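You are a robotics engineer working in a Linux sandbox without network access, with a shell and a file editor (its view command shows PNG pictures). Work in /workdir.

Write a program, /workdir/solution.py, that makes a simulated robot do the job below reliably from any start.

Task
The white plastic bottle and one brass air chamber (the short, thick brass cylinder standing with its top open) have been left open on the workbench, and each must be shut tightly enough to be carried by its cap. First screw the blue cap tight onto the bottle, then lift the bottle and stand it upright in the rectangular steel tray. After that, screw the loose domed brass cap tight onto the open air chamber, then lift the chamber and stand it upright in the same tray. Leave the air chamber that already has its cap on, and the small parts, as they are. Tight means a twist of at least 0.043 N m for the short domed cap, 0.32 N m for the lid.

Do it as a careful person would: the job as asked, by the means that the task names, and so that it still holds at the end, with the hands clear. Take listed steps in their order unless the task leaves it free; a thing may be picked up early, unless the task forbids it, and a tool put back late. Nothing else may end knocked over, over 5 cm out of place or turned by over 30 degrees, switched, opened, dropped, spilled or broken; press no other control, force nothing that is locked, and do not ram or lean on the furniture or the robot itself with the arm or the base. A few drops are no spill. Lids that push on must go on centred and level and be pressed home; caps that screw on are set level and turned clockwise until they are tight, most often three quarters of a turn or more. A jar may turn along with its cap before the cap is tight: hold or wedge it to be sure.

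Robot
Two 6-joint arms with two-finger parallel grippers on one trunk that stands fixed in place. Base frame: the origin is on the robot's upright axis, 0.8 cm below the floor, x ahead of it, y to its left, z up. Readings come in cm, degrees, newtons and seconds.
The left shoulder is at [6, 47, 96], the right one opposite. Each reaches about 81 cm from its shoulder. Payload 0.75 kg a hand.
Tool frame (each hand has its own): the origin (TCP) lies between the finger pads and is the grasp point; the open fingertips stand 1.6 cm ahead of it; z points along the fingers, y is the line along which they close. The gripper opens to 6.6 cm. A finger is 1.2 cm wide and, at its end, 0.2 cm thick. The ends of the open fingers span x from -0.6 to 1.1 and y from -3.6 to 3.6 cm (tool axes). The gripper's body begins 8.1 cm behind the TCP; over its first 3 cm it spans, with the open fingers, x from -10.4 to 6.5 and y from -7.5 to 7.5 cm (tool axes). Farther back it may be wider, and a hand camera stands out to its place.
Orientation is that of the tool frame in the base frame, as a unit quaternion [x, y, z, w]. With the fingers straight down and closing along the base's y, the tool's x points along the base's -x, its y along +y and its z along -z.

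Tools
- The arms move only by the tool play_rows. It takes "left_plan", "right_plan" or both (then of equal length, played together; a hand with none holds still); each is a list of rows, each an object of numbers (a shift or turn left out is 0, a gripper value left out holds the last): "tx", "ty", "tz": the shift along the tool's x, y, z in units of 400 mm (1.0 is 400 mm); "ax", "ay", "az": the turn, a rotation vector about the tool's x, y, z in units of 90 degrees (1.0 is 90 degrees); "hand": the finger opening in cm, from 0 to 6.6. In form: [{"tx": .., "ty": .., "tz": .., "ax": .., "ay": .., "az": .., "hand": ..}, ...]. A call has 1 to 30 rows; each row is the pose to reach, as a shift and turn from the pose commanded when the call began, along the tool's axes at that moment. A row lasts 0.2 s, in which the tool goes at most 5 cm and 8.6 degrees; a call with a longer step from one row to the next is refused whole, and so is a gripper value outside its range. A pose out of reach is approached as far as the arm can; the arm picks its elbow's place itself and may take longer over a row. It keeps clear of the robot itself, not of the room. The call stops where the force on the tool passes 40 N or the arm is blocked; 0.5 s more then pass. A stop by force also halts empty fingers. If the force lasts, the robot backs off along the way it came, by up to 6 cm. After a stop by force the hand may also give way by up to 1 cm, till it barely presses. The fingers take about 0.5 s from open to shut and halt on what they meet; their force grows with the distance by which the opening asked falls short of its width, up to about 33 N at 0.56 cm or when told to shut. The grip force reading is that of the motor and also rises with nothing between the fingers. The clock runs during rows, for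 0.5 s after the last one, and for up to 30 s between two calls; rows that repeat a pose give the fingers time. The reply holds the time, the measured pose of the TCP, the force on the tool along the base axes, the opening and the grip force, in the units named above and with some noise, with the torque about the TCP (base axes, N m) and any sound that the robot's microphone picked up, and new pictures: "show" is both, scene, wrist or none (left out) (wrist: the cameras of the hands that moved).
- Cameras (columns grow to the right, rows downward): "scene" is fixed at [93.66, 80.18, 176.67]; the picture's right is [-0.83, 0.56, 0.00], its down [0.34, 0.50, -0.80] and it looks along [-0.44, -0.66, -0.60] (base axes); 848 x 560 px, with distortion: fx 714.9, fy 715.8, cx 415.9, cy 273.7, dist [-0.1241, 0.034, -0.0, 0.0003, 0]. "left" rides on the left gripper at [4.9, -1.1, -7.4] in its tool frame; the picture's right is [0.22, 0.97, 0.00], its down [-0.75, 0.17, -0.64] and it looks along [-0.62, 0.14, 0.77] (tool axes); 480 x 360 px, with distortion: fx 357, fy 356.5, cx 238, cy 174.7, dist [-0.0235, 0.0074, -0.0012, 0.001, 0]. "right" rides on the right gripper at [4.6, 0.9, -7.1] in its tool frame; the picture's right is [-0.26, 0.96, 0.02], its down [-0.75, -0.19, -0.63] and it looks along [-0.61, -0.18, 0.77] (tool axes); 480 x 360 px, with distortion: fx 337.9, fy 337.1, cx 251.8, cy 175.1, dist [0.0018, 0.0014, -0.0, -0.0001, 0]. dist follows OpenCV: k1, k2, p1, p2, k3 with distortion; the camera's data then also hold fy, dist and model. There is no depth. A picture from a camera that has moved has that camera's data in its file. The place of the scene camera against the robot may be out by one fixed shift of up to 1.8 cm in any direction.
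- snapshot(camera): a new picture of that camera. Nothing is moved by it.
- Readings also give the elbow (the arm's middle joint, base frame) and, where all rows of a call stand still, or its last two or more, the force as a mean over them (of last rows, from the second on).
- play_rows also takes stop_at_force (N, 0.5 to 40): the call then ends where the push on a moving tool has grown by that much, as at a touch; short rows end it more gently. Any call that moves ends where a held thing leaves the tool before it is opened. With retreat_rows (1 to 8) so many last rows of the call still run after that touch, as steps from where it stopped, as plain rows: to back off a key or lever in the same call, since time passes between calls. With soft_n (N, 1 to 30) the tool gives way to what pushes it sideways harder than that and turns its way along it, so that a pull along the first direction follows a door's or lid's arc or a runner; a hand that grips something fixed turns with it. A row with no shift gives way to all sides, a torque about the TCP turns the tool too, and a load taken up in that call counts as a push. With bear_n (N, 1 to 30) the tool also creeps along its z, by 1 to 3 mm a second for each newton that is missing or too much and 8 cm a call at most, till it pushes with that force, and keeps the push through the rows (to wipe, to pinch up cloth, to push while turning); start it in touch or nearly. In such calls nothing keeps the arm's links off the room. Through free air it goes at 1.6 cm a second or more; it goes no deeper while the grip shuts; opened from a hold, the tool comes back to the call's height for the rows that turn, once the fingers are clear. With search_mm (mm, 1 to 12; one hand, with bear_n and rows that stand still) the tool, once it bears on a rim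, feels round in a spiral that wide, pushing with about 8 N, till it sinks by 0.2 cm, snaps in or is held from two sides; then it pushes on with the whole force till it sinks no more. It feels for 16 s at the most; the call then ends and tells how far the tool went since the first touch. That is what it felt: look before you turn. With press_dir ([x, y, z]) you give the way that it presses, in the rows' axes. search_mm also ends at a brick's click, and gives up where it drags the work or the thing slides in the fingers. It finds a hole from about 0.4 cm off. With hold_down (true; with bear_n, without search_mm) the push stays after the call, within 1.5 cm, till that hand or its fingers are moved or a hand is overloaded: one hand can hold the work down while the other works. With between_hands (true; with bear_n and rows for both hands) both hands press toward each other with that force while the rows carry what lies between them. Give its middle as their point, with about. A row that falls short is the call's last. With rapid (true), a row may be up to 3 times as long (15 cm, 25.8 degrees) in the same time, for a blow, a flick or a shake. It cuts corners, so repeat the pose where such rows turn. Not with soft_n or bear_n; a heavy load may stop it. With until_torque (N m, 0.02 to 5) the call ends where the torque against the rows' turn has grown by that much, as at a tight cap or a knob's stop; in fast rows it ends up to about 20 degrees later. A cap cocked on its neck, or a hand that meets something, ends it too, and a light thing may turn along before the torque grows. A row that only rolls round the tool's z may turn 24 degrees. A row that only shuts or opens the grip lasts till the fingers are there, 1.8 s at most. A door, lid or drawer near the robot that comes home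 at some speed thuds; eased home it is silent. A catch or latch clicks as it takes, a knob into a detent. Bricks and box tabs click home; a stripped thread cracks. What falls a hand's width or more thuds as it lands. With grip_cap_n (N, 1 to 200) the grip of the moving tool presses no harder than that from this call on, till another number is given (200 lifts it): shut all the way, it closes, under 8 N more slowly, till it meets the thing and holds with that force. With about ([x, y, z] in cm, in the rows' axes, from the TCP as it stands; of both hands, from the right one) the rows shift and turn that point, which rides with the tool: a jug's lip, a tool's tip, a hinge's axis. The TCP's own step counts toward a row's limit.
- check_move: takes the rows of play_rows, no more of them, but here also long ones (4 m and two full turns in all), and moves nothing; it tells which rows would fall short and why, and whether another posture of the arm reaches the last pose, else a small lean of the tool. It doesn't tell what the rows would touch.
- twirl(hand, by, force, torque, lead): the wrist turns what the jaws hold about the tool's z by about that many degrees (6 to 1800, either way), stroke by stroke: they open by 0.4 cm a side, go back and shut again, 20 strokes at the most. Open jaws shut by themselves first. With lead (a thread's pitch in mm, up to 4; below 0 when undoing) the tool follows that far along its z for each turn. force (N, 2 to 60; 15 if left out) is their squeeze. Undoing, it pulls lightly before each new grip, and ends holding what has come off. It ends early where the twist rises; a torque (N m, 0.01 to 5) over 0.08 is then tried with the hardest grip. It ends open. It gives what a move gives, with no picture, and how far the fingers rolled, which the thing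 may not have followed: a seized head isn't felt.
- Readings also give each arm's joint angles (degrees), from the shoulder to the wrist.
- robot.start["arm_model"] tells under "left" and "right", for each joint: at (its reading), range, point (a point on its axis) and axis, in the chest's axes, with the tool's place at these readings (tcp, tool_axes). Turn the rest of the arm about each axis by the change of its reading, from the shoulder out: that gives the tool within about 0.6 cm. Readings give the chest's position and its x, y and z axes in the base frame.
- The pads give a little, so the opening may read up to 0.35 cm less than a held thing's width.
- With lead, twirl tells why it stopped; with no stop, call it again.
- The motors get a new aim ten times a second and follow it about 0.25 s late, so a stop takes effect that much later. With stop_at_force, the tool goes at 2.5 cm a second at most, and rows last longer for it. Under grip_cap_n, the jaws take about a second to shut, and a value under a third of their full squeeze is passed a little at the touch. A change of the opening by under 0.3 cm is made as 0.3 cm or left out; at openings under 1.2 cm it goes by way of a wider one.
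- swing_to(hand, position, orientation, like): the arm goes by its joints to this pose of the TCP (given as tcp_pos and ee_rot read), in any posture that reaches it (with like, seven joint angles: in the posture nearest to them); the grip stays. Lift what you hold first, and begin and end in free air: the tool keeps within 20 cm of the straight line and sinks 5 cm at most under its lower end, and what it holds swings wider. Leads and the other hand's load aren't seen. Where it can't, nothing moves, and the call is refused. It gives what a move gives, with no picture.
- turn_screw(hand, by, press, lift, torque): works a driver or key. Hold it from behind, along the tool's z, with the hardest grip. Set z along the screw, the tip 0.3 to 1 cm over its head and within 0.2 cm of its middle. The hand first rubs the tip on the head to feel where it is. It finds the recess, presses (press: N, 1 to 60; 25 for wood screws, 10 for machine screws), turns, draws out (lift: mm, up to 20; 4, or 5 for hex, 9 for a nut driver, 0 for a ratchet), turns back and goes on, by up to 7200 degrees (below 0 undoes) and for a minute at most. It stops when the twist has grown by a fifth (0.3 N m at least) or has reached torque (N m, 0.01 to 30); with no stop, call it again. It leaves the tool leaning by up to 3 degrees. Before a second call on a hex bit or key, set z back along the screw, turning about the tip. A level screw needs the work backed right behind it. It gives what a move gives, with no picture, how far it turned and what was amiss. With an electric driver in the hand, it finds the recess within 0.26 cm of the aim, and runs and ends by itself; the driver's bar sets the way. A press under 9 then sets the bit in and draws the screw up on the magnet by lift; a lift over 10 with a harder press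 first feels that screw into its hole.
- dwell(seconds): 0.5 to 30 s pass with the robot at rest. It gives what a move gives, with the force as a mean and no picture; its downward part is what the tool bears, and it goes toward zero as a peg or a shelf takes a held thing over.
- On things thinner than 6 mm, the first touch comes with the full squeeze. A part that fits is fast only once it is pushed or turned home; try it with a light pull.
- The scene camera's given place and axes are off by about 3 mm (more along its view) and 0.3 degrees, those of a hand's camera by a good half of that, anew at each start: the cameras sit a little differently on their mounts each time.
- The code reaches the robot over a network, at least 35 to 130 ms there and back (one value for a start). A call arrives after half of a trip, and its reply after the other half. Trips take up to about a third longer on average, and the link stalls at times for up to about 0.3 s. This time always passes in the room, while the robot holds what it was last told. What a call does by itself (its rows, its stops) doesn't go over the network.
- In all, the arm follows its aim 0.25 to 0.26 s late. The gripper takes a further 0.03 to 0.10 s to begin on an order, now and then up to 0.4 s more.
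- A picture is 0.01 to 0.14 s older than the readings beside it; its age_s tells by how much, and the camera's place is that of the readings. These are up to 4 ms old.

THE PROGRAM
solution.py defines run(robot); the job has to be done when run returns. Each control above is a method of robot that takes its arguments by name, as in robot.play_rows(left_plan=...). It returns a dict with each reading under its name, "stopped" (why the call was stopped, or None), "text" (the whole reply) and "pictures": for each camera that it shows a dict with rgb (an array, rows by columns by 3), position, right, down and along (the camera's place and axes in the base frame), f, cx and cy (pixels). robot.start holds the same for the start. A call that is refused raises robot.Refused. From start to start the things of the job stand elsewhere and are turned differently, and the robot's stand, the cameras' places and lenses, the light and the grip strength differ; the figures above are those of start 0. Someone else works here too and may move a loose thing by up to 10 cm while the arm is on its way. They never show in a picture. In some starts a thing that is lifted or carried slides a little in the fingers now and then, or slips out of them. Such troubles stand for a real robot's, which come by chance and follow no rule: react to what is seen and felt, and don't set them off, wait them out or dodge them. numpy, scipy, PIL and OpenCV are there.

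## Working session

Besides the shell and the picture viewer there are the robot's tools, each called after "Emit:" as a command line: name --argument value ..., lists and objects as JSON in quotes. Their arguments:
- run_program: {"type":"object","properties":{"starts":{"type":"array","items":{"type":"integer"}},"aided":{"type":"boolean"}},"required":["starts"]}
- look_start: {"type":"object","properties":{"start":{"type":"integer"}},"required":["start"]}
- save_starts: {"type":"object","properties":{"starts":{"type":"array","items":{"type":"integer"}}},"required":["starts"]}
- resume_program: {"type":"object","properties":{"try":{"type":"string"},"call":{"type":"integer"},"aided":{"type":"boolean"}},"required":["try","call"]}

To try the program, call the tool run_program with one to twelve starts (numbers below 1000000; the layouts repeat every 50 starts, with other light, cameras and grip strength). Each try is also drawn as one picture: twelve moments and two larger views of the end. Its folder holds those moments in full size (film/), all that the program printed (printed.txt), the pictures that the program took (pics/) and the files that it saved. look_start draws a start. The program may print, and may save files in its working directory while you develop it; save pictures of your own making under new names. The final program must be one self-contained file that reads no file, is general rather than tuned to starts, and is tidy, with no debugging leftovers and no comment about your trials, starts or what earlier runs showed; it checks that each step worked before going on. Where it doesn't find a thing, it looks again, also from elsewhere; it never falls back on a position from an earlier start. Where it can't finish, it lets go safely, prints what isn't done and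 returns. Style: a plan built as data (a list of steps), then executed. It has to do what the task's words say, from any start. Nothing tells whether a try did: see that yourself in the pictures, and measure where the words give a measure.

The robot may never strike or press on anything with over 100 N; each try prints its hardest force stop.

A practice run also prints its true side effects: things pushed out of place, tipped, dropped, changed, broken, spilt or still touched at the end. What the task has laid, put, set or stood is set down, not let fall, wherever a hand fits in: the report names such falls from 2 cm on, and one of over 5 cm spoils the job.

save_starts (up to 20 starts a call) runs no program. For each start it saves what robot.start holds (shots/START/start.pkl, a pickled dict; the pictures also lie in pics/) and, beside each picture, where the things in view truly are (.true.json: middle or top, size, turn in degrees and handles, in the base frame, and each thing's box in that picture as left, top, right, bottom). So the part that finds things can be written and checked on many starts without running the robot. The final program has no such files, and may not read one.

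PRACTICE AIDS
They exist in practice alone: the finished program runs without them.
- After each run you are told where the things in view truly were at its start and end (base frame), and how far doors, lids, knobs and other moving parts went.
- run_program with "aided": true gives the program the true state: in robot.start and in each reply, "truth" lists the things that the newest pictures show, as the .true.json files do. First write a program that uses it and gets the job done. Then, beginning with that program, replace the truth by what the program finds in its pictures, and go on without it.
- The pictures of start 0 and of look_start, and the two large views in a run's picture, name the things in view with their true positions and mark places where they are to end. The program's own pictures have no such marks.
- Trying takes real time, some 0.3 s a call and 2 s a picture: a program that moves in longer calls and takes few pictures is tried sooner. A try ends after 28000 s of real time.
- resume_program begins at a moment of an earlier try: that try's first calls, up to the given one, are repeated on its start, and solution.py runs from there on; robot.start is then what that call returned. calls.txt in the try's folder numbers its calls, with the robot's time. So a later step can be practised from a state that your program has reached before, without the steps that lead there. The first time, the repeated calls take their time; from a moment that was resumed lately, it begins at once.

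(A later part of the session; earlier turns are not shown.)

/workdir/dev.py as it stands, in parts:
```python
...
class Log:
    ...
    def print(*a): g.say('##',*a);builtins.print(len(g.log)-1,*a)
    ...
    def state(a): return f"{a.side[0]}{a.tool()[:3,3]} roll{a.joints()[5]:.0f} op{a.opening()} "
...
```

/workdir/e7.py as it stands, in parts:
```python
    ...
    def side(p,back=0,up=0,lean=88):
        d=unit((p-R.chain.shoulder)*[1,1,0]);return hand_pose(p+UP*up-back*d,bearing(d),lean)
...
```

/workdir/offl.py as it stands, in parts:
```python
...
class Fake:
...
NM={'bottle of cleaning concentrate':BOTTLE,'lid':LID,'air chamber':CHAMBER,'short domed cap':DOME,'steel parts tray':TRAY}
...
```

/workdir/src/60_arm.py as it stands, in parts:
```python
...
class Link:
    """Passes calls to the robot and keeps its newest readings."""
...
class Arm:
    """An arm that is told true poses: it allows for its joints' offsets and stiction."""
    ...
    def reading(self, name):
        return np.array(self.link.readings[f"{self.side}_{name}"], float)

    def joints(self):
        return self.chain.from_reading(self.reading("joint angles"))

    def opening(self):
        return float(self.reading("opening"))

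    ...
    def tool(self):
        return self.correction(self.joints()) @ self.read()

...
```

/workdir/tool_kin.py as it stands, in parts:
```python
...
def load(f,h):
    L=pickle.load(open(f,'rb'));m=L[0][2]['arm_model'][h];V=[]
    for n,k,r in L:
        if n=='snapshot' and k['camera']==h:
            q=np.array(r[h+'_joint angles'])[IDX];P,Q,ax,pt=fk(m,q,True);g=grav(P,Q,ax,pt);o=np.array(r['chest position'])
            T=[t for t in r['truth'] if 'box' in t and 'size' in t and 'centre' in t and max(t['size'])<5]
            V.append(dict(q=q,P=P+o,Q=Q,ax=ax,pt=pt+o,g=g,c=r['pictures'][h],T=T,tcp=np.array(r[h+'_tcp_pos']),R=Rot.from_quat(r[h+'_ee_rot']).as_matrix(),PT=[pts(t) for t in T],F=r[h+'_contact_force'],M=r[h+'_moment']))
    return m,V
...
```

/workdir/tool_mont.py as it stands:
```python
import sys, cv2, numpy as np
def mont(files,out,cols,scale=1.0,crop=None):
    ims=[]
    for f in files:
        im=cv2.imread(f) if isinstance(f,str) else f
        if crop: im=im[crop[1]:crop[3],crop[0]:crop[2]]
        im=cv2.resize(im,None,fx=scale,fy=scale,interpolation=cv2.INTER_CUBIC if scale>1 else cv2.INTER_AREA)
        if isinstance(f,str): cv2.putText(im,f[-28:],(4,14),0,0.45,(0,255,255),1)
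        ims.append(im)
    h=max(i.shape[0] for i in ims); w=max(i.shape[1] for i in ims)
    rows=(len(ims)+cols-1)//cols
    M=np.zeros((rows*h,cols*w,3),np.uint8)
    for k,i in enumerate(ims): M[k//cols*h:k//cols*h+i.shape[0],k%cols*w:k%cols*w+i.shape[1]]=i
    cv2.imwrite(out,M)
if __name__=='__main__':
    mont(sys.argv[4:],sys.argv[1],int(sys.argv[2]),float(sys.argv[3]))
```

Emit:
run_program --starts '[1,6,8,10,12,14,17,20,22,23,26,35]' --aided true

```text
start 1: the program ran to its end; ended at 454 s after 251 calls; force stops 0; side effects: none; picture: runs/016_start1/film.png
truly, at the start (base frame, cm): bottle of cleaning concentrate middle [42.9, 3.8, 95.7], turned 105.0 degrees; parts tray top [41.4, -24.3, 87.7], turned 64.0 degrees; air chamber middle [45.7, 16.4, 89.4], turned 136.0 degrees; lid middle [39.6, 11.0, 88.1], turned -85.0 degrees; short domed cap middle [41.3, 26.2, 89.2], turned -85.0 degrees; steel parts tray middle [41.4, -24.3, 88.4], turned 64.0 degrees; threaded pipe nipple middle [56.3, 12.2, 87.9], turned -72.0 degrees; threaded pipe nipple middle [56.9, 11.0, 87.9], turned -72.0 degrees; threaded pipe nipple middle [57.6, 9.9, 87.9], turned -72.0 degrees; threaded pipe nipple middle [58.0, 8.6, 87.9], turned -76.0 degrees; threaded pipe nipple middle [59.5, 3.6, 87.9], turned -75.0 degrees; threaded pipe nipple middle [59.2, 4.8, 87.9], turned -75.0 degrees; threaded pipe nipple middle [58.2, 7.2, 87.9], turned -76.0 degrees; threaded pipe nipple middle [58.9, 6.1, 87.9], turned -75.0 degrees; threaded pipe nipple middle [60.4, 2.5, 87.9], turned -75.0 degrees; threaded pipe nipple middle [60.3, 14.2, 87.9], turned -68.0 degrees
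truly, at the end (base frame, cm): bottle of cleaning concentrate middle [43.4, -21.8, 96.1], turned 83.0 degrees; parts tray top [41.4, -24.3, 87.7], turned 64.0 degrees; air chamber middle [37.8, -27.7, 89.8], turned -164.0 degrees; short domed cap middle [37.8, -27.7, 93.3], turned 117.0 degrees; lid middle [43.4, -21.8, 104.0], turned 59.0 degrees; parts scale tare button middle [28.0, 69.7, 89.2], slid to -0.0 (shut 0.0, open 0.2); steel parts tray middle [41.4, -24.3, 88.4], turned 64.0 degrees; wire basket middle [55.5, 50.5, 91.9], turned -85.0 degrees
truly, parts that move: parts scale tare button slides from 0 (shut) to 2 (open) mm: -0 at the start, -0 to -0 on the way, -0 at the end; cleaner timer turns from 0 (shut) to 270 (open) degrees: 0 at the start, 0 to 0 on the way, 0 at the end; clamp ram slides from 0 (shut) to 32 (open) mm: 0 at the start, 0 to 0 on the way, 0 at the end; clamp lever turns from 0 (shut) to 90 (open) degrees: 0 at the start, 0 to 0 on the way, 0 at the end; sealing pad slides from 0 (shut) to 13 (open) mm: -0 at the start, -0 to -0 on the way, -0 at the end; vent button slides from 0 (shut) to 4 (open) mm: -0 at the start, -0 to -0 on the way, -0 at the end; hand pump slides from 0 (shut) to 40 (open) mm: -0 at the start, -0 to -0 on the way, -0 at the end
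103 capped bottle: tight at 0.58 N m
211 capped air chamber: tight at 0.18 N m

start 6: the program ran to its end; ended at 442 s after 264 calls; force stops 0; side effects: none; picture: runs/016_start6/film.png
truly, at the start (base frame, cm): bottle of cleaning concentrate middle [38.0, -9.6, 96.4], turned -167.0 degrees; parts tray top [50.2, -13.3, 88.4], turned 82.0 degrees; air chamber middle [50.9, 20.6, 90.1], turned 101.0 degrees; lid middle [42.8, 10.7, 88.8], turned -94.0 degrees; short domed cap middle [47.0, 25.4, 90.0], turned -94.0 degrees; steel parts tray middle [50.2, -13.3, 89.1], turned 82.0 degrees; threaded pipe nipple middle [59.6, 9.2, 88.7], turned -81.0 degrees; threaded pipe nipple middle [60.0, 7.9, 88.7], turned -81.0 degrees; threaded pipe nipple middle [60.5, 6.7, 88.7], turned -81.0 degrees; threaded pipe nipple middle [60.7, 5.3, 88.7], turned -85.0 degrees; threaded pipe nipple middle [60.6, 4.0, 88.7], turned -85.0 degrees; threaded pipe nipple middle [61.1, 2.8, 88.7], turned -84.0 degrees; threaded pipe nipple middle [61.2, 1.5, 88.7], turned -85.0 degrees; knurled ring nut middle [61.0, -5.6, 88.4], turned -76.0 degrees; threaded pipe nipple middle [61.3, 0.2, 88.7], turned -84.0 degrees
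truly, at the end (base frame, cm): bottle of cleaning concentrate middle [51.4, -10.2, 96.8], turned -174.0 degrees; parts tray top [50.2, -13.3, 88.4], turned 82.0 degrees; air chamber middle [48.7, -17.3, 90.5], turned -152.0 degrees; clamp ram middle [60.7, -43.8, 105.0], slid to 0.0 (shut 0.0, open 3.2); clamp lever middle [62.9, -41.8, 109.1], turned to 0.0 degrees (shut 0.0, open 90.0); hand pump middle [59.0, -53.7, 100.4], slid to -0.0 (shut 0.0, open 4.0); parts scale tare button middle [40.8, 70.5, 89.9], slid to -0.0 (shut 0.0, open 0.2); short domed cap middle [48.7, -17.3, 94.1], turned 157.0 degrees; sealing pad middle [60.7, -43.8, 98.3], slid to -0.0 (shut 0.0, open 1.3)
truly, parts that move: parts scale tare button slides from 0 (shut) to 2 (open) mm: -0 at the start, -0 to -0 on the way, -0 at the end; clamp lever turns from 0 (shut) to 90 (open) degrees: 0 at the start, 0 to 0 on the way, 0 at the end; cleaner timer turns from 0 (shut) to 270 (open) degrees: 0 at the start, 0 to 0 on the way, 0 at the end; clamp ram slides from 0 (shut) to 32 (open) mm: 0 at the start, 0 to 0 on the way, 0 at the end; sealing pad slides from 0 (shut) to 13 (open) mm: -0 at the start, -0 to -0 on the way, -0 at the end; hand pump slides from 0 (shut) to 40 (open) mm: -0 at the start, -0 to -0 on the way, -0 at the end; vent button slides from 0 (shut) to 4 (open) mm: -0 at the start, -0 to -0 on the way, -0 at the end
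95 set the blue cap on the bottle: the blue cap did not sit down on the mouth
125 capped bottle: tight at 0.55 N m
227 capped air chamber: tight at 0.22 N m

start 8: the program ran to its end; ended at 222 s after 128 calls; force stops 1, the hardest at 40 N; side effects: none; picture: runs/016_start8/film.png
truly, at the start (base frame, cm): bottle of cleaning concentrate middle [33.9, -11.8, 97.3], turned 68.0 degrees; parts tray top [37.5, -33.6, 89.3], turned -34.0 degrees; air chamber middle [45.9, 17.5, 91.0], turned -110.0 degrees; steel parts tray middle [37.5, -33.6, 90.0], turned -34.0 degrees; parts scale tare button middle [35.6, 68.5, 90.8], slid to -0.0 (shut 0.0, open 0.2); short domed cap middle [42.4, 23.5, 90.8], turned -94.0 degrees; lid middle [38.5, 8.7, 89.7], turned -94.0 degrees; knurled ring nut middle [55.5, -7.0, 89.3], turned -45.0 degrees; clamp lever middle [59.3, -43.5, 109.9], turned to 0.0 degrees (shut 0.0, open 90.0); wire basket middle [60.0, 45.4, 93.5], turned -94.0 degrees; clamp ram middle [57.1, -45.6, 105.9], slid to 0.0 (shut 0.0, open 3.2); parts scale middle [44.5, 73.4, 89.8], turned -94.0 degrees; short burner tube middle [60.1, -16.8, 89.5], turned 78.0 degrees; burner tube middle [60.6, -15.4, 89.5], turned 71.0 degrees; threaded pipe nipple middle [57.8, -2.8, 89.5], turned -83.0 degrees; burner tube middle [61.4, -13.9, 89.5], turned -98.0 degrees
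truly, at the end (base frame, cm): bottle of cleaning concentrate middle [33.5, 10.5, 97.3], turned 80.0 degrees; parts tray top [37.5, -33.6, 89.3], turned -34.0 degrees; air chamber middle [45.9, 17.5, 91.0], turned -110.0 degrees; steel parts tray middle [37.5, -33.6, 90.0], turned -34.0 degrees; clamp ram middle [57.1, -45.6, 105.9], slid to 0.0 (shut 0.0, open 3.2); clamp lever middle [59.3, -43.5, 109.9], turned to 0.0 degrees (shut 0.0, open 90.0); short domed cap middle [42.4, 23.5, 90.8], turned -94.0 degrees; hand pump middle [55.5, -55.5, 101.2], slid to -0.0 (shut 0.0, open 4.0); sealing pad middle [57.1, -45.6, 99.2], slid to -0.0 (shut 0.0, open 1.3); lid middle [30.8, 14.6, 89.7], turned 9.0 degrees; vent button middle [54.8, -51.0, 92.1], slid to -0.0 (shut 0.0, open 0.4); lid of the wax tin middle [50.0, -64.2, 90.8], turned -94.0 degrees; tin of wax middle [50.0, -64.2, 90.0], turned -94.0 degrees
truly, parts that move: parts scale tare button slides from 0 (shut) to 2 (open) mm: -0 at the start, -0 to -0 on the way, -0 at the end; clamp lever turns from 0 (shut) to 90 (open) degrees: 0 at the start, 0 to 0 on the way, 0 at the end; clamp ram slides from 0 (shut) to 32 (open) mm: 0 at the start, 0 to 0 on the way, 0 at the end; hand pump slides from 0 (shut) to 40 (open) mm: -0 at the start, -0 to -0 on the way, -0 at the end; sealing pad slides from 0 (shut) to 13 (open) mm: -0 at the start, -0 to -0 on the way, -0 at the end; vent button slides from 0 (shut) to 4 (open) mm: -0 at the start, -0 to -0 on the way, -0 at the end; cleaner timer turns from 0 (shut) to 270 (open) degrees: 0 at the start, 0 to 0 on the way, 0 at the end
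76 set the blue cap on the bottle: the bottle did not come to stand where it should
90 set the blue cap on the bottle: the blue cap did not sit down on the mouth
104 set the blue cap on the bottle: the blue cap did not sit down on the mouth
118 set the blue cap on the bottle: the blue cap did not sit down on the mouth
118 not done: set the blue cap on the bottle; screw the blue cap tight; stand the bottle in the tray; set the domed cap on the air chamber; screw the domed cap tight; stand the air chamber in the tray
125 while leaving: the left arm was stopped: stopped in row 17 (left hand): the force on the tool passed its limit at 40 N (the readings are from after the stop); the commanded pose is now the measured one

start 10: the program ran to its end; ended at 258 s after 157 calls; force stops 1, the hardest at 40 N; side effects: none; picture: runs/016_start10/film.png
truly, at the start (base frame, cm): bottle of cleaning concentrate middle [42.6, -1.6, 95.4], turned -165.0 degrees; parts tray top [47.8, -29.9, 87.4], turned 111.0 degrees; air chamber middle [55.1, 15.1, 89.1], turned -8.0 degrees; lid middle [44.3, 7.8, 87.8], turned -86.0 degrees; short domed cap middle [46.3, 23.0, 89.0], turned -86.0 degrees; steel parts tray middle [47.8, -29.9, 88.1], turned 111.0 degrees; threaded pipe nipple middle [61.0, 8.7, 87.7], turned -73.0 degrees; threaded pipe nipple middle [61.6, 7.5, 87.7], turned -73.0 degrees; threaded pipe nipple middle [62.3, 6.4, 87.7], turned -73.0 degrees; threaded pipe nipple middle [62.7, 5.0, 87.7], turned -77.0 degrees; threaded pipe nipple middle [62.9, 3.7, 87.7], turned -77.0 degrees
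truly, at the end (base frame, cm): bottle of cleaning concentrate middle [38.5, 14.5, 95.4], turned -163.0 degrees; parts tray top [47.8, -29.9, 87.4], turned 111.0 degrees; air chamber middle [55.1, 15.1, 89.1], turned -8.0 degrees; lid middle [38.1, 14.4, 104.1], turned 72.0 degrees; steel parts tray middle [47.8, -29.9, 88.1], turned 111.0 degrees; short domed cap middle [46.3, 23.0, 89.0], turned -86.0 degrees
truly, parts that move: cleaner timer turns from 0 (shut) to 270 (open) degrees: 0 at the start, 0 to 0 on the way, 0 at the end; clamp ram slides from 0 (shut) to 32 (open) mm: 0 at the start, 0 to 0 on the way, 0 at the end; clamp lever turns from 0 (shut) to 90 (open) degrees: 0 at the start, 0 to 0 on the way, 0 at the end; sealing pad slides from 0 (shut) to 13 (open) mm: -0 at the start, -0 to -0 on the way, -0 at the end; vent button slides from 0 (shut) to 4 (open) mm: -0 at the start, -0 to -0 on the way, -0 at the end
99 set the blue cap on the bottle: the blue cap did not sit down on the mouth
115 set the blue cap on the bottle: the blue cap did not sit down on the mouth
133 set the blue cap on the bottle: the blue cap did not sit down on the mouth
147 set the blue cap on the bottle: the blue cap did not sit down on the mouth
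147 not done: set the blue cap on the bottle; screw the blue cap tight; stand the bottle in the tray; set the domed cap on the air chamber; screw the domed cap tight; stand the air chamber in the tray
154 while leaving: the left arm was stopped: stopped in row 18 (left hand): the force on the tool passed its limit at 40 N (the readings are from after the stop); the commanded pose is now the measured one

start 12: the program ran to its end; ended at 427 s after 231 calls; force stops 0; side effects: chamber tipped; dome tipped; picture: runs/016_start12/film.png
truly, at the start (base frame, cm): bottle of cleaning concentrate middle [30.7, 3.5, 96.3], turned 14.0 degrees; parts tray top [34.9, -11.1, 88.3], turned 5.0 degrees; air chamber middle [41.7, 20.0, 90.0], turned 131.0 degrees; clamp ram middle [54.0, -41.8, 104.9], slid to 0.0 (shut 0.0, open 3.2); short domed cap middle [36.1, 26.6, 89.9], turned -91.0 degrees; lid middle [32.9, 11.6, 88.7], turned -91.0 degrees; clamp lever middle [56.0, -39.5, 108.9], turned to 0.0 degrees (shut 0.0, open 90.0); hand pump middle [52.8, -51.7, 100.2], slid to -0.0 (shut 0.0, open 4.0); sealing pad middle [54.0, -41.8, 98.2], slid to -0.0 (shut 0.0, open 1.3); vent button middle [51.9, -47.2, 91.1], slid to -0.0 (shut 0.0, open 0.4); lid of the wax tin middle [47.7, -60.6, 89.9], turned -91.0 degrees; threaded pipe nipple middle [49.7, 11.1, 88.5], turned -78.0 degrees; gauge needle middle [59.6, -49.6, 98.2], turned to -0.0 degrees (shut 0.0, open 275.0); threaded pipe nipple middle [50.1, 9.9, 88.5], turned -78.0 degrees; tin of wax middle [47.7, -60.6, 89.0], turned -91.0 degrees; threaded pipe nipple middle [50.7, 8.7, 88.5], turned -78.0 degrees
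truly, at the end (base frame, cm): bottle of cleaning concentrate middle [37.8, -10.2, 96.7], turned 2.0 degrees; parts tray top [34.9, -11.1, 88.3], turned 5.0 degrees; air chamber middle [44.9, 22.3, 89.4], turned -173.0 degrees; clamp ram middle [54.0, -41.8, 104.9], slid to 0.0 (shut 0.0, open 3.2); clamp lever middle [56.0, -39.5, 108.9], turned to 0.0 degrees (shut 0.0, open 90.0); short domed cap middle [34.8, 22.2, 89.2], turned -145.0 degrees; hand pump middle [52.8, -51.7, 100.2], slid to -0.0 (shut 0.0, open 4.0); sealing pad middle [54.0, -41.8, 98.2], slid to -0.0 (shut 0.0, open 1.3); lid middle [37.8, -10.2, 104.6], turned 109.0 degrees; parts scale tare button middle [27.3, 71.2, 89.8], slid to -0.0 (shut 0.0, open 0.2); vent button middle [51.9, -47.2, 91.1], slid to -0.0 (shut 0.0, open 0.4); lid of the wax tin middle [47.7, -60.6, 89.9], turned -91.0 degrees; wire basket middle [52.7, 49.3, 92.5], turned -91.0 degrees; tin of wax middle [47.7, -60.6, 89.0], turned -91.0 degrees; gauge needle middle [59.6, -49.6, 98.2], turned to -0.0 degrees (shut 0.0, open 275.0); steel parts tray middle [34.9, -11.1, 89.0], turned 5.0 degrees
truly, parts that move: clamp ram slides from 0 (shut) to 32 (open) mm: 0 at the start, 0 to 0 on the way, 0 at the end; clamp lever turns from 0 (shut) to 90 (open) degrees: 0 at the start, 0 to 0 on the way, 0 at the end; hand pump slides from 0 (shut) to 40 (open) mm: -0 at the start, -0 to -0 on the way, -0 at the end; sealing pad slides from 0 (shut) to 13 (open) mm: -0 at the start, -0 to -0 on the way, -0 at the end; vent button slides from 0 (shut) to 4 (open) mm: -0 at the start, -0 to -0 on the way, -0 at the end; gauge needle turns from 0 (shut) to 275 (open) degrees: -0 at the start, -0 to -0 on the way, -0 at the end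; parts scale tare button slides from 0 (shut) to 2 (open) mm: -0 at the start, -0 to -0 on the way, -0 at the end; brass wire wheel turns from 0 (shut) to 360 (open) degrees: 0 at the start, 0 to 0 on the way, 0 at the end
110 capped bottle: tight at 0.57 N m
143 set the domed cap on the air chamber: the left arm was stopped: stopped in row 15 (left hand): the held thing left the tool; the commanded pose is now the measured one
204 screw the domed cap tight: the fingers did not close on the capped air chamber
229 screw the domed cap tight: the left hand has no way to grip the capped air chamber
229 screw the domed cap tight: the left hand has no way to grip the capped air chamber
229 screw the domed cap tight: the left hand has no way to grip the capped air chamber
229 not done: screw the domed cap tight; stand the air chamber in the tray

start 14: the program ran to its end; ended at 496 s after 296 calls; force stops 4, the hardest at 40 N; side effects: none; picture: runs/016_start14/film.png
truly, at the start (base frame, cm): bottle of cleaning concentrate middle [33.1, 12.7, 97.4], turned 6.0 degrees; parts tray top [47.9, -13.4, 89.4], turned -105.0 degrees; air chamber middle [47.6, 16.8, 91.1], turned -65.0 degrees; hand pump middle [54.7, -50.2, 101.3], slid to -0.0 (shut 0.0, open 4.0); clamp ram middle [56.8, -40.4, 106.0], slid to 0.0 (shut 0.0, open 3.2); clamp lever middle [59.1, -38.4, 110.0], turned to 0.0 degrees (shut 0.0, open 90.0); short domed cap middle [45.6, 29.3, 91.0], turned -96.0 degrees; sealing pad middle [56.8, -40.4, 99.3], slid to -0.0 (shut 0.0, open 1.3); lid of the wax tin middle [48.7, -58.6, 90.9], turned -96.0 degrees; lid middle [40.9, 14.7, 89.8], turned -96.0 degrees; vent button middle [54.2, -45.6, 92.2], slid to -0.0 (shut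 0.0, open 0.4); tin of wax middle [48.7, -58.6, 90.1], turned -96.0 degrees; gauge needle middle [61.7, -48.8, 99.3], turned to -0.0 degrees (shut 0.0, open 275.0); brass wire wheel middle [62.6, -69.2, 102.5], turned to 0.0 degrees (shut 0.0, open 360.0); threaded pipe nipple middle [57.6, 12.6, 89.6], turned -83.0 degrees; brass tube brush middle [33.8, -83.9, 89.7], turned -104.0 degrees
truly, at the end (base frame, cm): bottle of cleaning concentrate middle [49.2, -10.2, 97.8], turned -29.0 degrees; parts tray top [47.9, -13.4, 89.4], turned -105.0 degrees; air chamber middle [40.7, 6.2, 91.1], turned 60.0 degrees; clamp ram middle [56.8, -40.4, 106.0], slid to 0.0 (shut 0.0, open 3.2); hand pump middle [54.7, -50.2, 101.3], slid to -0.0 (shut 0.0, open 4.0); clamp lever middle [59.1, -38.4, 110.0], turned to 0.0 degrees (shut 0.0, open 90.0); sealing pad middle [56.8, -40.4, 99.3], slid to -0.0 (shut 0.0, open 1.3); lid of the wax tin middle [48.7, -58.6, 90.9], turned -96.0 degrees; vent button middle [54.2, -45.6, 92.2], slid to -0.0 (shut 0.0, open 0.4); tin of wax middle [48.7, -58.6, 90.1], turned -96.0 degrees; lid middle [49.2, -10.2, 105.7], turned 179.0 degrees; gauge needle middle [61.7, -48.8, 99.3], turned to -0.0 degrees (shut 0.0, open 275.0)
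truly, parts that move: hand pump slides from 0 (shut) to 40 (open) mm: -0 at the start, -0 to -0 on the way, -0 at the end; clamp ram slides from 0 (shut) to 32 (open) mm: 0 at the start, 0 to 0 on the way, 0 at the end; clamp lever turns from 0 (shut) to 90 (open) degrees: 0 at the start, 0 to 0 on the way, 0 at the end; sealing pad slides from 0 (shut) to 13 (open) mm: -0 at the start, -0 to -0 on the way, -0 at the end; vent button slides from 0 (shut) to 4 (open) mm: -0 at the start, -0 to -0 on the way, -0 at the end; gauge needle turns from 0 (shut) to 275 (open) degrees: -0 at the start, -0 to -0 on the way, -0 at the end; brass wire wheel turns from 0 (shut) to 360 (open) degrees: 0 at the start, 0 to 0 on the way, 0 at the end; cleaner timer turns from 0 (shut) to 270 (open) degrees: 0 at the start, 0 to 0 on the way, 0 at the end
95 set the blue cap on the bottle: the blue cap did not sit down on the mouth
113 set the blue cap on the bottle: the blue cap did not sit down on the mouth
129 set the blue cap on the bottle: the blue cap did not sit down on the mouth
161 capped bottle: tight at 0.61 N m
258 capped air chamber: tight at 0.18 N m
279 stand the air chamber in the tray: the right arm was stopped: stopped in row 3 (right hand): the force on the tool passed its limit at 40 N (the readings are from after the stop); the commanded pose is now the measured one
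283 stand the air chamber in the tray: the right arm was stopped: stopped in row 3 (right hand): the force on the tool passed its limit at 40 N (the readings are from after the stop); the commanded pose is now the measured one
287 stand the air chamber in the tray: the right arm was stopped: stopped in row 3 (right hand): the force on the tool passed its limit at 40 N (the readings are from after the stop); the commanded pose is now the measured one
291 stand the air chamber in the tray: the right arm was stopped: stopped in row 2 (right hand): the force on the tool passed its limit at 40 N (the readings are from after the stop); the commanded pose is now the measured one
291 not done: stand the air chamber in the tray

start 17: the program ran to its end; ended at 472 s after 270 calls; force stops 0; side effects: none; picture: runs/016_start17/film.png
truly, at the start (base frame, cm): bottle of cleaning concentrate middle [29.4, -14.6, 96.4], turned -174.0 degrees; parts tray top [40.2, -30.3, 88.4], turned -132.0 degrees; air chamber middle [39.9, 11.3, 90.1], turned 105.0 degrees; steel parts tray middle [40.2, -30.3, 89.1], turned -132.0 degrees; parts scale tare button middle [32.0, 68.7, 89.9], slid to -0.0 (shut 0.0, open 0.2); short domed cap middle [39.0, 23.7, 90.0], turned -93.0 degrees; wire basket middle [56.6, 45.7, 92.6], turned -93.0 degrees; clamp lever middle [56.1, -43.1, 109.0], turned to 0.0 degrees (shut 0.0, open 90.0); clamp ram middle [54.0, -45.3, 105.0], slid to 0.0 (shut 0.0, open 3.2); parts scale middle [40.9, 73.7, 88.9], turned -93.0 degrees; short burner tube middle [56.9, -16.4, 88.6], turned 79.0 degrees; lid middle [35.1, 8.9, 88.8], turned -93.0 degrees; knurled ring nut middle [54.5, -7.4, 88.4], turned -41.0 degrees; burner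 tube middle [57.3, -15.0, 88.6], turned 71.0 degrees; sealing pad middle [54.0, -45.3, 98.3], slid to -0.0 (shut 0.0, open 1.3); burner tube middle [58.1, -13.5, 88.6], turned -98.0 degrees
truly, at the end (base frame, cm): bottle of cleaning concentrate middle [42.8, -28.4, 96.8], turned 132.0 degrees; parts tray top [40.2, -30.3, 88.4], turned -132.0 degrees; air chamber middle [35.5, -32.5, 90.5], turned 148.0 degrees; short domed cap middle [35.5, -32.5, 94.1], turned 90.0 degrees; lid middle [42.8, -28.4, 104.7], turned 40.0 degrees; clamp ram middle [54.0, -45.3, 105.0], slid to 0.0 (shut 0.0, open 3.2); steel parts tray middle [40.2, -30.3, 89.1], turned -132.0 degrees; clamp lever middle [56.1, -43.1, 109.0], turned to 0.0 degrees (shut 0.0, open 90.0); hand pump middle [52.4, -55.2, 100.3], slid to -0.0 (shut 0.0, open 4.0); sealing pad middle [54.0, -45.3, 98.3], slid to -0.0 (shut 0.0, open 1.3); vent button middle [51.7, -50.6, 91.2], slid to -0.0 (shut 0.0, open 0.4); lid of the wax tin middle [46.9, -63.9, 90.0], turned -93.0 degrees; tin of wax middle [46.9, -63.9, 89.1], turned -93.0 degrees; wire basket middle [56.6, 45.7, 92.6], turned -93.0 degrees; gauge needle middle [59.3, -53.4, 98.3], turned to -0.0 degrees (shut 0.0, open 275.0)
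truly, parts that move: parts scale tare button slides from 0 (shut) to 2 (open) mm: -0 at the start, -0 to -0 on the way, -0 at the end; clamp lever turns from 0 (shut) to 90 (open) degrees: 0 at the start, 0 to 0 on the way, 0 at the end; clamp ram slides from 0 (shut) to 32 (open) mm: 0 at the start, 0 to 0 on the way, 0 at the end; sealing pad slides from 0 (shut) to 13 (open) mm: -0 at the start, -0 to -0 on the way, -0 at the end; hand pump slides from 0 (shut) to 40 (open) mm: -0 at the start, -0 to -0 on the way, -0 at the end; vent button slides from 0 (shut) to 4 (open) mm: -0 at the start, -0 to -0 on the way, -0 at the end; cleaner timer turns from 0 (shut) to 270 (open) degrees: 0 at the start, 0 to 0 on the way, 0 at the end; gauge needle turns from 0 (shut) to 275 (open) degrees: -0 at the start, -0 to -0 on the way, -0 at the end
85 set the blue cap on the bottle: the bottle is not seen where it should be
100 set the blue cap on the bottle: the blue cap did not sit down on the mouth
126 capped bottle: tight at 0.54 N m
230 capped air chamber: tight at 0.19 N m

start 20: the program ran to its end; ended at 452 s after 259 calls; force stops 0; side effects: none; picture: runs/016_start20/film.png
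truly, at the start (base frame, cm): bottle of cleaning concentrate middle [34.2, -12.3, 96.2], turned -109.0 degrees; parts tray top [42.3, -30.5, 88.2], turned -57.0 degrees; air chamber middle [54.6, 8.9, 89.9], turned 0.0 degrees; lid middle [43.3, 5.7, 88.6], turned -93.0 degrees; steel parts tray middle [42.3, -30.5, 88.9], turned -57.0 degrees; short domed cap middle [47.1, 20.5, 89.8], turned -93.0 degrees; knurled ring nut middle [60.7, -11.2, 88.2], turned -140.0 degrees; threaded pipe nipple middle [60.1, 4.5, 88.4], turned -80.0 degrees; threaded pipe nipple middle [60.5, 3.3, 88.4], turned -80.0 degrees; threaded pipe nipple middle [61.0, 2.1, 88.4], turned -80.0 degrees; threaded pipe nipple middle [62.0, -4.4, 88.4], turned -83.0 degrees; threaded pipe nipple middle [61.3, 0.7, 88.4], turned -84.0 degrees; threaded pipe nipple middle [62.7, -5.6, 88.4], turned -83.0 degrees; threaded pipe nipple middle [61.3, -0.6, 88.4], turned -84.0 degrees; threaded pipe nipple middle [61.9, -3.1, 88.4], turned -83.0 degrees; short burner tube middle [65.1, -19.6, 88.5], turned 79.0 degrees
truly, at the end (base frame, cm): bottle of cleaning concentrate middle [44.5, -32.6, 96.6], turned -148.0 degrees; parts tray top [42.3, -30.5, 88.2], turned -57.0 degrees; air chamber middle [38.7, -27.6, 90.3], turned -42.0 degrees; lid middle [44.5, -32.6, 104.6], turned 87.0 degrees; short domed cap middle [38.7, -27.6, 93.9], turned 43.0 degrees; steel parts tray middle [42.3, -30.5, 88.9], turned -57.0 degrees; clamp ram middle [62.4, -48.4, 104.8], slid to 0.0 (shut 0.0, open 3.2); clamp lever middle [64.5, -46.3, 108.8], turned to 0.0 degrees (shut 0.0, open 90.0)
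truly, parts that move: clamp ram slides from 0 (shut) to 32 (open) mm: 0 at the start, 0 to 0 on the way, 0 at the end; clamp lever turns from 0 (shut) to 90 (open) degrees: 0 at the start, 0 to 0 on the way, 0 at the end; sealing pad slides from 0 (shut) to 13 (open) mm: -0 at the start, -0 to -0 on the way, -0 at the end; hand pump slides from 0 (shut) to 40 (open) mm: -0 at the start, -0 to -0 on the way, -0 at the end; parts scale tare button slides from 0 (shut) to 2 (open) mm: -0 at the start, -0 to -0 on the way, -0 at the end; vent button slides from 0 (shut) to 4 (open) mm: -0 at the start, -0 to -0 on the way, -0 at the end
104 capped bottle: tight at 0.69 N m
219 capped air chamber: tight at 0.18 N m

start 22: the program ran to its end; ended at 409 s after 229 calls; force stops 0; side effects: none; picture: runs/016_start22/film.png
truly, at the start (base frame, cm): bottle of cleaning concentrate middle [38.1, 1.6, 97.0], turned 52.0 degrees; parts tray top [48.2, -21.2, 89.0], turned -19.0 degrees; air chamber middle [50.9, 18.3, 90.7], turned -47.0 degrees; lid middle [38.7, 15.8, 89.4], turned -88.0 degrees; short domed cap middle [41.1, 30.9, 90.6], turned -88.0 degrees; steel parts tray middle [48.2, -21.2, 89.7], turned -19.0 degrees; threaded pipe nipple middle [55.5, 16.2, 89.3], turned -74.0 degrees; threaded pipe nipple middle [56.0, 15.0, 89.3], turned -75.0 degrees; threaded pipe nipple middle [56.7, 13.8, 89.3], turned -75.0 degrees; threaded pipe nipple middle [57.1, 12.5, 89.3], turned -78.0 degrees; threaded pipe nipple middle [57.2, 11.2, 89.3], turned -79.0 degrees; threaded pipe nipple middle [57.8, 10.0, 89.3], turned -77.0 degrees; threaded pipe nipple middle [59.6, 18.0, 89.3], turned -70.0 degrees; threaded pipe nipple middle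 [58.0, 8.7, 89.3], turned -78.0 degrees; knurled ring nut middle [58.7, 0.5, 89.0], turned -54.0 degrees; threaded pipe nipple middle [60.5, 16.7, 89.3], turned -78.0 degrees
truly, at the end (base frame, cm): bottle of cleaning concentrate middle [51.4, -21.9, 97.4], turned 14.0 degrees; parts tray top [48.2, -21.2, 89.0], turned -19.0 degrees; air chamber middle [43.3, -21.1, 91.1], turned 51.0 degrees; short domed cap middle [43.3, -21.1, 94.7], turned 152.0 degrees; lid middle [51.4, -21.9, 105.4], turned 107.0 degrees; parts scale tare button middle [29.9, 75.0, 90.5], slid to -0.0 (shut 0.0, open 0.2); clamp ram middle [62.7, -36.4, 105.6], slid to 0.0 (shut 0.0, open 3.2); steel parts tray middle [48.2, -21.2, 89.7], turned -19.0 degrees; hand pump middle [62.1, -46.4, 101.0], slid to -0.0 (shut 0.0, open 4.0); clamp lever middle [64.6, -34.0, 109.7], turned to 0.0 degrees (shut 0.0, open 90.0)
truly, parts that move: clamp ram slides from 0 (shut) to 32 (open) mm: 0 at the start, 0 to 0 on the way, 0 at the end; clamp lever turns from 0 (shut) to 90 (open) degrees: 0 at the start, 0 to 0 on the way, 0 at the end; sealing pad slides from 0 (shut) to 13 (open) mm: -0 at the start, -0 to -0 on the way, -0 at the end; cleaner timer turns from 0 (shut) to 270 (open) degrees: 0 at the start, 0 to 0 on the way, 0 at the end; hand pump slides from 0 (shut) to 40 (open) mm: -0 at the start, -0 to -0 on the way, -0 at the end; vent button slides from 0 (shut) to 4 (open) mm: -0 at the start, -0 to -0 on the way, -0 at the end; parts scale tare button slides from 0 (shut) to 2 (open) mm: -0 at the start, -0 to -0 on the way, -0 at the end
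102 capped bottle: tight at 0.61 N m
193 capped air chamber: tight at 0.18 N m

start 23: the program ran to its end; ended at 521 s after 292 calls; force stops 0; side effects: none; picture: runs/016_start23/film.png
truly, at the start (base frame, cm): bottle of cleaning concentrate middle [25.0, 11.1, 96.3], turned -82.0 degrees; parts tray top [32.9, -7.0, 88.3], turned -132.0 degrees; air chamber middle [40.4, 14.5, 90.0], turned 145.0 degrees; short domed cap middle [37.0, 26.5, 89.9], turned -88.0 degrees; clamp ram middle [57.8, -41.0, 104.9], slid to 0.0 (shut 0.0, open 3.2); hand pump middle [57.0, -51.0, 100.2], slid to -0.0 (shut 0.0, open 4.0); clamp lever middle [59.7, -38.7, 108.9], turned to 0.0 degrees (shut 0.0, open 90.0); lid middle [34.4, 11.4, 88.7], turned -88.0 degrees; sealing pad middle [57.8, -41.0, 98.2], slid to -0.0 (shut 0.0, open 1.3); vent button middle [55.9, -46.6, 91.1], slid to -0.0 (shut 0.0, open 0.4); lid of the wax tin middle [52.3, -60.2, 89.8], turned -88.0 degrees; tin of wax middle [52.3, -60.2, 89.0], turned -88.0 degrees; threaded pipe nipple middle [51.2, 11.6, 88.5], turned -75.0 degrees; gauge needle middle [63.7, -48.6, 98.2], turned to -0.0 degrees (shut 0.0, open 275.0); threaded pipe nipple middle [51.7, 10.4, 88.5], turned -75.0 degrees; burner nozzle middle [57.7, 18.7, 89.6], turned -123.0 degrees
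truly, at the end (base frame, cm): bottle of cleaning concentrate middle [34.8, -4.4, 96.7], turned -106.0 degrees; parts tray top [32.9, -7.0, 88.3], turned -132.0 degrees; air chamber middle [30.9, -11.4, 90.4], turned -143.0 degrees; clamp ram middle [57.8, -41.0, 104.9], slid to 0.0 (shut 0.0, open 3.2); clamp lever middle [59.7, -38.7, 108.9], turned to 0.0 degrees (shut 0.0, open 90.0); short domed cap middle [30.9, -11.4, 94.0], turned 125.0 degrees; hand pump middle [57.0, -51.0, 100.2], slid to -0.0 (shut 0.0, open 4.0); sealing pad middle [57.8, -41.0, 98.2], slid to -0.0 (shut 0.0, open 1.3); lid middle [34.8, -4.4, 104.6], turned 82.0 degrees; wire basket middle [52.6, 49.9, 92.5], turned -88.0 degrees; vent button middle [55.9, -46.6, 91.1], slid to -0.0 (shut 0.0, open 0.4); lid of the wax tin middle [52.3, -60.2, 89.8], turned -88.0 degrees; tin of wax middle [52.3, -60.2, 89.0], turned -88.0 degrees
truly, parts that move: clamp ram slides from 0 (shut) to 32 (open) mm: 0 at the start, 0 to 0 on the way, 0 at the end; hand pump slides from 0 (shut) to 40 (open) mm: -0 at the start, -0 to -0 on the way, -0 at the end; clamp lever turns from 0 (shut) to 90 (open) degrees: 0 at the start, 0 to 0 on the way, 0 at the end; sealing pad slides from 0 (shut) to 13 (open) mm: -0 at the start, -0 to -0 on the way, -0 at the end; vent button slides from 0 (shut) to 4 (open) mm: -0 at the start, -0 to -0 on the way, -0 at the end; gauge needle turns from 0 (shut) to 275 (open) degrees: -0 at the start, -0 to -0 on the way, -0 at the end; cleaner timer turns from 0 (shut) to 270 (open) degrees: 0 at the start, 0 to 0 on the way, 0 at the end
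100 set the blue cap on the bottle: the blue cap did not sit down on the mouth
118 set the blue cap on the bottle: the blue cap did not sit down on the mouth
147 capped bottle: tight at 0.51 N m
249 capped air chamber: tight at 0.24 N m

start 26: the program ran to its end; ended at 256 s after 149 calls; force stops 1, the hardest at 40 N; side effects: none; picture: runs/016_start26/film.png
truly, at the start (base frame, cm): bottle of cleaning concentrate middle [26.9, 14.6, 96.2], turned 85.0 degrees; parts tray top [39.3, -19.1, 88.2], turned 15.0 degrees; air chamber middle [46.4, 27.2, 89.9], turned -32.0 degrees; clamp ram middle [54.1, -39.0, 104.8], slid to 0.0 (shut 0.0, open 3.2); hand pump middle [52.8, -48.9, 100.1], slid to -0.0 (shut 0.0, open 4.0); clamp lever middle [56.2, -36.8, 108.8], turned to 0.0 degrees (shut 0.0, open 90.0); lid middle [33.9, 14.8, 88.6], turned -92.0 degrees; short domed cap middle [37.4, 29.7, 89.7], turned -92.0 degrees; sealing pad middle [54.1, -39.0, 98.1], slid to -0.0 (shut 0.0, open 1.3); lid of the wax tin middle [47.4, -57.7, 89.7], turned -92.0 degrees; vent button middle [51.9, -44.4, 91.0], slid to -0.0 (shut 0.0, open 0.4); tin of wax middle [47.4, -57.7, 88.9], turned -92.0 degrees; gauge needle middle [59.6, -46.9, 98.0], turned to -0.0 degrees (shut 0.0, open 275.0); threaded pipe nipple middle [50.7, 13.9, 88.4], turned -79.0 degrees; threaded pipe nipple middle [51.2, 12.7, 88.4], turned -79.0 degrees; threaded pipe nipple middle [51.7, 11.6, 88.4], turned -79.0 degrees
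truly, at the end (base frame, cm): bottle of cleaning concentrate middle [29.0, 6.6, 96.2], turned 80.0 degrees; parts tray top [39.3, -19.1, 88.2], turned 15.0 degrees; air chamber middle [46.4, 27.2, 89.9], turned -32.0 degrees; short domed cap middle [37.4, 29.7, 89.7], turned -92.0 degrees; clamp ram middle [54.1, -39.0, 104.8], slid to 0.0 (shut 0.0, open 3.2); hand pump middle [52.8, -48.9, 100.1], slid to -0.0 (shut 0.0, open 4.0); clamp lever middle [56.2, -36.8, 108.8], turned to 0.0 degrees (shut 0.0, open 90.0); lid middle [29.0, 7.1, 104.8], turned 47.0 degrees; sealing pad middle [54.1, -39.0, 98.1], slid to -0.0 (shut 0.0, open 1.3); vent button middle [51.9, -44.4, 91.0], slid to -0.0 (shut 0.0, open 0.4); lid of the wax tin middle [47.4, -57.7, 89.7], turned -92.0 degrees; steel parts tray middle [39.3, -19.1, 88.9], turned 15.0 degrees; tin of wax middle [47.4, -57.7, 88.9], turned -92.0 degrees; gauge needle middle [59.6, -46.9, 98.0], turned to -0.0 degrees (shut 0.0, open 275.0); parts scale tare button middle [29.4, 74.5, 89.7], slid to -0.0 (shut 0.0, open 0.2); wire basket middle [54.5, 52.1, 92.4], turned -92.0 degrees
truly, parts that move: clamp ram slides from 0 (shut) to 32 (open) mm: 0 at the start, 0 to 0 on the way, 0 at the end; hand pump slides from 0 (shut) to 40 (open) mm: -0 at the start, -0 to -0 on the way, -0 at the end; clamp lever turns from 0 (shut) to 90 (open) degrees: 0 at the start, 0 to 0 on the way, 0 at the end; sealing pad slides from 0 (shut) to 13 (open) mm: -0 at the start, -0 to -0 on the way, -0 at the end; vent button slides from 0 (shut) to 4 (open) mm: -0 at the start, -0 to -0 on the way, -0 at the end; gauge needle turns from 0 (shut) to 275 (open) degrees: -0 at the start, -0 to -0 on the way, -0 at the end;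 brass wire wheel turns from 0 (shut) to 360 (open) degrees: 0 at the start, 0 to 0 on the way, 0 at the end; parts scale tare button slides from 0 (shut) to 2 (open) mm: -0 at the start, -0 to -0 on the way, -0 at the end
95 set the blue cap on the bottle: the blue cap did not sit down on the mouth
108 set the blue cap on the bottle: the blue cap did not sit down on the mouth
125 set the blue cap on the bottle: the blue cap did not sit down on the mouth
138 set the blue cap on the bottle: the blue cap did not sit down on the mouth
138 not done: set the blue cap on the bottle; screw the blue cap tight; stand the bottle in the tray; set the domed cap on the air chamber; screw the domed cap tight; stand the air chamber in the tray
145 while leaving: the left arm was stopped: stopped in row 20 (left hand): the force on the tool passed its limit at 40 N (the readings are from after the stop); the commanded pose is now the measured one

start 35: the program ran to its end; ended at 589 s after 333 calls; force stops 0; side effects: none; picture: runs/016_start35/film.png
truly, at the start (base frame, cm): bottle of cleaning concentrate middle [50.5, -3.1, 96.4], turned -173.0 degrees; parts tray top [47.0, -20.7, 88.4], turned -52.0 degrees; air chamber middle [52.6, 8.1, 90.1], turned -10.0 degrees; short domed cap middle [43.1, 19.0, 90.0], turned -84.0 degrees; lid middle [41.7, 3.8, 88.8], turned -84.0 degrees; steel parts tray middle [47.0, -20.7, 89.1], turned -52.0 degrees; threaded pipe nipple middle [58.4, 5.3, 88.6], turned -71.0 degrees; threaded pipe nipple middle [59.1, 4.1, 88.6], turned -71.0 degrees; threaded pipe nipple middle [59.8, 3.0, 88.6], turned -71.0 degrees; threaded pipe nipple middle [60.4, 0.4, 88.6], turned -75.0 degrees; threaded pipe nipple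 middle [60.2, 1.7, 88.6], turned -75.0 degrees; threaded pipe nipple middle [61.8, -3.2, 88.6], turned -73.0 degrees; threaded pipe nipple middle [61.5, -2.0, 88.6], turned -74.0 degrees; threaded pipe nipple middle [61.1, -0.7, 88.6], turned -73.0 degrees; knurled ring nut middle [62.8, -10.2, 88.4], turned -102.0 degrees; threaded pipe nipple middle [62.7, -4.3, 88.6], turned -74.0 degrees
truly, at the end (base frame, cm): bottle of cleaning concentrate middle [48.9, -23.4, 96.8], turned 171.0 degrees; parts tray top [47.0, -20.7, 88.4], turned -52.0 degrees; air chamber middle [48.2, 10.0, 90.1], turned 16.0 degrees; lid middle [48.9, -23.4, 104.8], turned 95.0 degrees; steel parts tray middle [47.0, -20.7, 89.1], turned -52.0 degrees; wire basket middle [56.9, 43.6, 92.6], turned -84.0 degrees
truly, parts that move: cleaner timer turns from 0 (shut) to 270 (open) degrees: 0 at the start, 0 to 0 on the way, 0 at the end; sealing pad slides from 0 (shut) to 13 (open) mm: -0 at the start, -0 to -0 on the way, -0 at the end; vent button slides from 0 (shut) to 4 (open) mm: -0 at the start, -0 to -0 on the way, -0 at the end; clamp ram slides from 0 (shut) to 32 (open) mm: 0 at the start, 0 to 0 on the way, 0 at the end; clamp lever turns from 0 (shut) to 90 (open) degrees: 0 at the start, 0 to 0 on the way, 0 at the end; hand pump slides from 0 (shut) to 40 (open) mm: -0 at the start, -0 to -0 on the way, -0 at the end
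97 set the blue cap on the bottle: the blue cap did not sit down on the mouth
111 set the blue cap on the bottle: the blue cap did not sit down on the mouth
148 capped bottle: tight at 0.60 N m
236 screw the domed cap tight: the fingers did not close on the capped air chamber
283 screw the domed cap tight: the fingers did not close on the capped air chamber
324 screw the domed cap tight: the fingers did not close on the capped air chamber
331 screw the domed cap tight: the left hand has no way to grip the capped air chamber
331 not done: screw the domed cap tight; stand the air chamber in the tray
```

```bash
cd /workdir
cat > t_calls.py <<'E'
import sys,pickle,numpy as np
from offl import *
run,a,b=sys.argv[1],int(sys.argv[2]),int(sys.argv[3]);sides=sys.argv[4] if len(sys.argv)>4 else 'l'
L=pickle.load(open(f'runs/{run}/log.pkl','rb'));S=pickle.load(open(f'runs/{run}/state.pkl','rb'))
link=Link(Fake(L[0][2]));arms={h:Arm(link,h) for h in('left','right')}
for x,v in zip(arms.values(),S[3]): x.offsets,x.sag,x.mount_error,x.mount=v
print('level %.2f'%S[1])
for i,(n,k,r) in enumerate(L[:b+1]):
    link.readings.update(r)
    if i<a: continue
    o={q:v for q,v in k.items() if q in('bear_n','until_torque','camera','stop_at_force','search_mm')};p=[(q[0],len(v)) for q,v in k.items() if q.endswith('plan')]
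    print(i,n[:4],*[f'{h}{c}' for h,c in p],*o.values(),*([] if n=='snapshot' else [f"{x.tool()[:3,3]} z{x.tool()[:2,2]*57.3} r{x.joints()[5]:.0f} op{x.opening()} F{x.reading('contact_force').round()} M{x.reading('moment')}" for x in arms.values() if x.side[0] in sides]),*[(t['name'][:7],t['centre'],t['yaw'],t['tilt']) for t in r.get('truth') or [] if t['name'] in NM and len(sys.argv)>5 and t['name'][:3] in sys.argv[5]])
E
sed -n '/^7[0-9] /,/^10[0-4] ##/p' runs/016_start8/trace.txt | cut -c1-150 | head -24; python3 t_calls.py 016_start8 73 76 r;  python3 t_calls.py 016_start8 82 90 l
```

```text
70   see blue cap 0.88 [38.27  8.84 90.45] moved [-0.   -0.02  0.08] tilt 2.0 | true [38.3, 8.8, 91.2] -94.0 1
70 lift left -> l[38.31  8.83 92.2 ] roll6 op3.04  r[ 34.03 -11.65  99.21] roll1 op6.03  t112
73 lift right -> l[ 21.42  42.1  117.76] roll-12 op3.04  r[ 33.92 -11.84 100.73] roll1 op6.03  t123
74 carry_over right [33.5 10.5 89.1] 1.5 -> l[ 21.42  42.1  117.76] roll-12 op3.04  r[ 33.46  10.55 100.93] roll1 op6.05  t128
76 ## set the blue cap on the bottle: the bottle did not come to stand where it should
78   see blue cap 0.69 [ 21.35  42.08 116.14] moved [-0.03 -0.02  0.03] tilt 5.3 | true [21.4, 42.0, 116.9] -44.0 2
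78 lift left -> l[ 21.32  42.14 117.85] roll-12 op3.04  r[ 33.59  10.61 100.86] roll1 op6.05  t132
81   see blue cap 0.76 [ 33.57  10.3  109.11] moved [-0.01 -0.05  0.02] tilt 3.3 | true [33.6, 10.2, 109.8] 53.0 1
81   see bottle 0.86 [33.57 10.5  89.06] moved [-0.1  -0.33 -1.45] tilt 2.0 | true [33.5, 10.7, 97.3] 81.0 1
85   see blue cap 0.70 [ 33.34  10.89 107.14] moved [ 0.04 -0.13  0.1 ] tilt 0.5 | true [33.3, 10.9, 107.7] 53.0 0
85   see bottle 0.92 [33.77 10.12 89.02] moved [ 0.21 -0.38 -0.04] tilt 3.6 | true [33.5, 10.7, 97.3] 81.0 1
90 ## set the blue cap on the bottle: the blue cap did not sit down on the mouth
92   see blue cap 0.76 [ 33.44  11.12 106.59] moved [-0.01  0.07  0.  ] tilt 2.8 | true [33.5, 11.1, 107.2] 53.0 2
92 lift left -> l[ 33.4   11.21 108.19] roll-144 op3.04  r[ 33.6   10.61 100.85] roll1 op6.05  t151
97   see blue cap 0.78 [ 33.51  11.14 107.35] moved [-0.04  0.05 -0.34] tilt 3.6 | true [33.6, 11.0, 108.0] 46.0 1
97   see bottle 0.86 [33.48 10.79 89.04] moved [-0.29  0.68  0.03] tilt 0.8 | true [33.5, 10.7, 97.3] 81.0 1
100   see blue cap 0.73 [ 33.38  10.96 107.05] moved [0.03 0.01 0.03] tilt 2.1 | true [33.4, 10.8, 107.7] 46.0 0
100   see bottle 0.93 [33.73 10.22 89.04] moved [ 0.23 -0.57  0.  ] tilt 3.1 | true [33.5, 10.7, 97.3] 81.0 1
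104 ## set the blue cap on the bottle: the blue cap did not sit down on the mouth
level 89.09
73 play r4 [ 33.92 -11.84 100.73] z[35.42 44.73] r1 op6.03 F[  1.  -1. -14.] M[ 0.03 -0.03  0.05]
74 play r21 [ 33.46  10.55 100.93] z[24.53 51.58] r1 op6.05 F[ -6. -15.   2.] M[ 0.34 -0.13  0.01]
75 play r4 [ 33.58  10.61 100.86] z[24.84 51.55] r1 op6.05 F[ 2. -0. 10.] M[-0.46  0.1   0.02]
76 play r5 3 [ 33.59  10.61 100.86] z[24.84 51.55] r1 op6.05 F[-0. -3.  6.] M[ 0.44 -0.22  0.07]
level 89.09
82 play l5 [ 33.55  11.07 108.8 ] z[-0.19  0.63] r-144 op3.04 F[ 15. -20.  12.] M[ 0.27  0.33 -0.08]
83 play l1 [ 33.41  11.   108.68] z[0.13 0.31] r-144 op3.04 F[ 16. -20.  11.] M[0.38 0.16 0.01]
84 play l1 [ 33.28  11.09 108.74] z[-0.35  0.29] r-144 op3.04 F[ -2.   2. -10.] M[-0.25 -0.31 -0.01]
85 snap left
86 play l3 [ 33.22  11.19 108.02] z[-0.11 -0.12] r-144 op3.04 F[ 14. -20.  10.] M[0.33 0.25 0.05]
87 play l1 [ 33.27  11.25 107.98] z[-0.1  -0.11] r-144 op3.04 F[  9. -13.   5.] M[0.03 0.11 0.03]
88 play l8 [ 33.26  11.41 107.54] z[ 1.22 -1.55] r-144 op3.04 F[ 12. -17.  18.] M[ 0.18  0.33 -0.02]
89 play l5 4 [ 33.24  11.43 107.53] z[ 1.21 -1.56] r-144 op3.04 F[  8. -11.  10.] M[-0.42 -0.21 -0.02]
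90 play l3 [ 33.39  11.22 108.18] z[-1.1   1.67] r-144 op3.04 F[-14.  18. -13.] M[-0.35 -0.18  0.  ]
```

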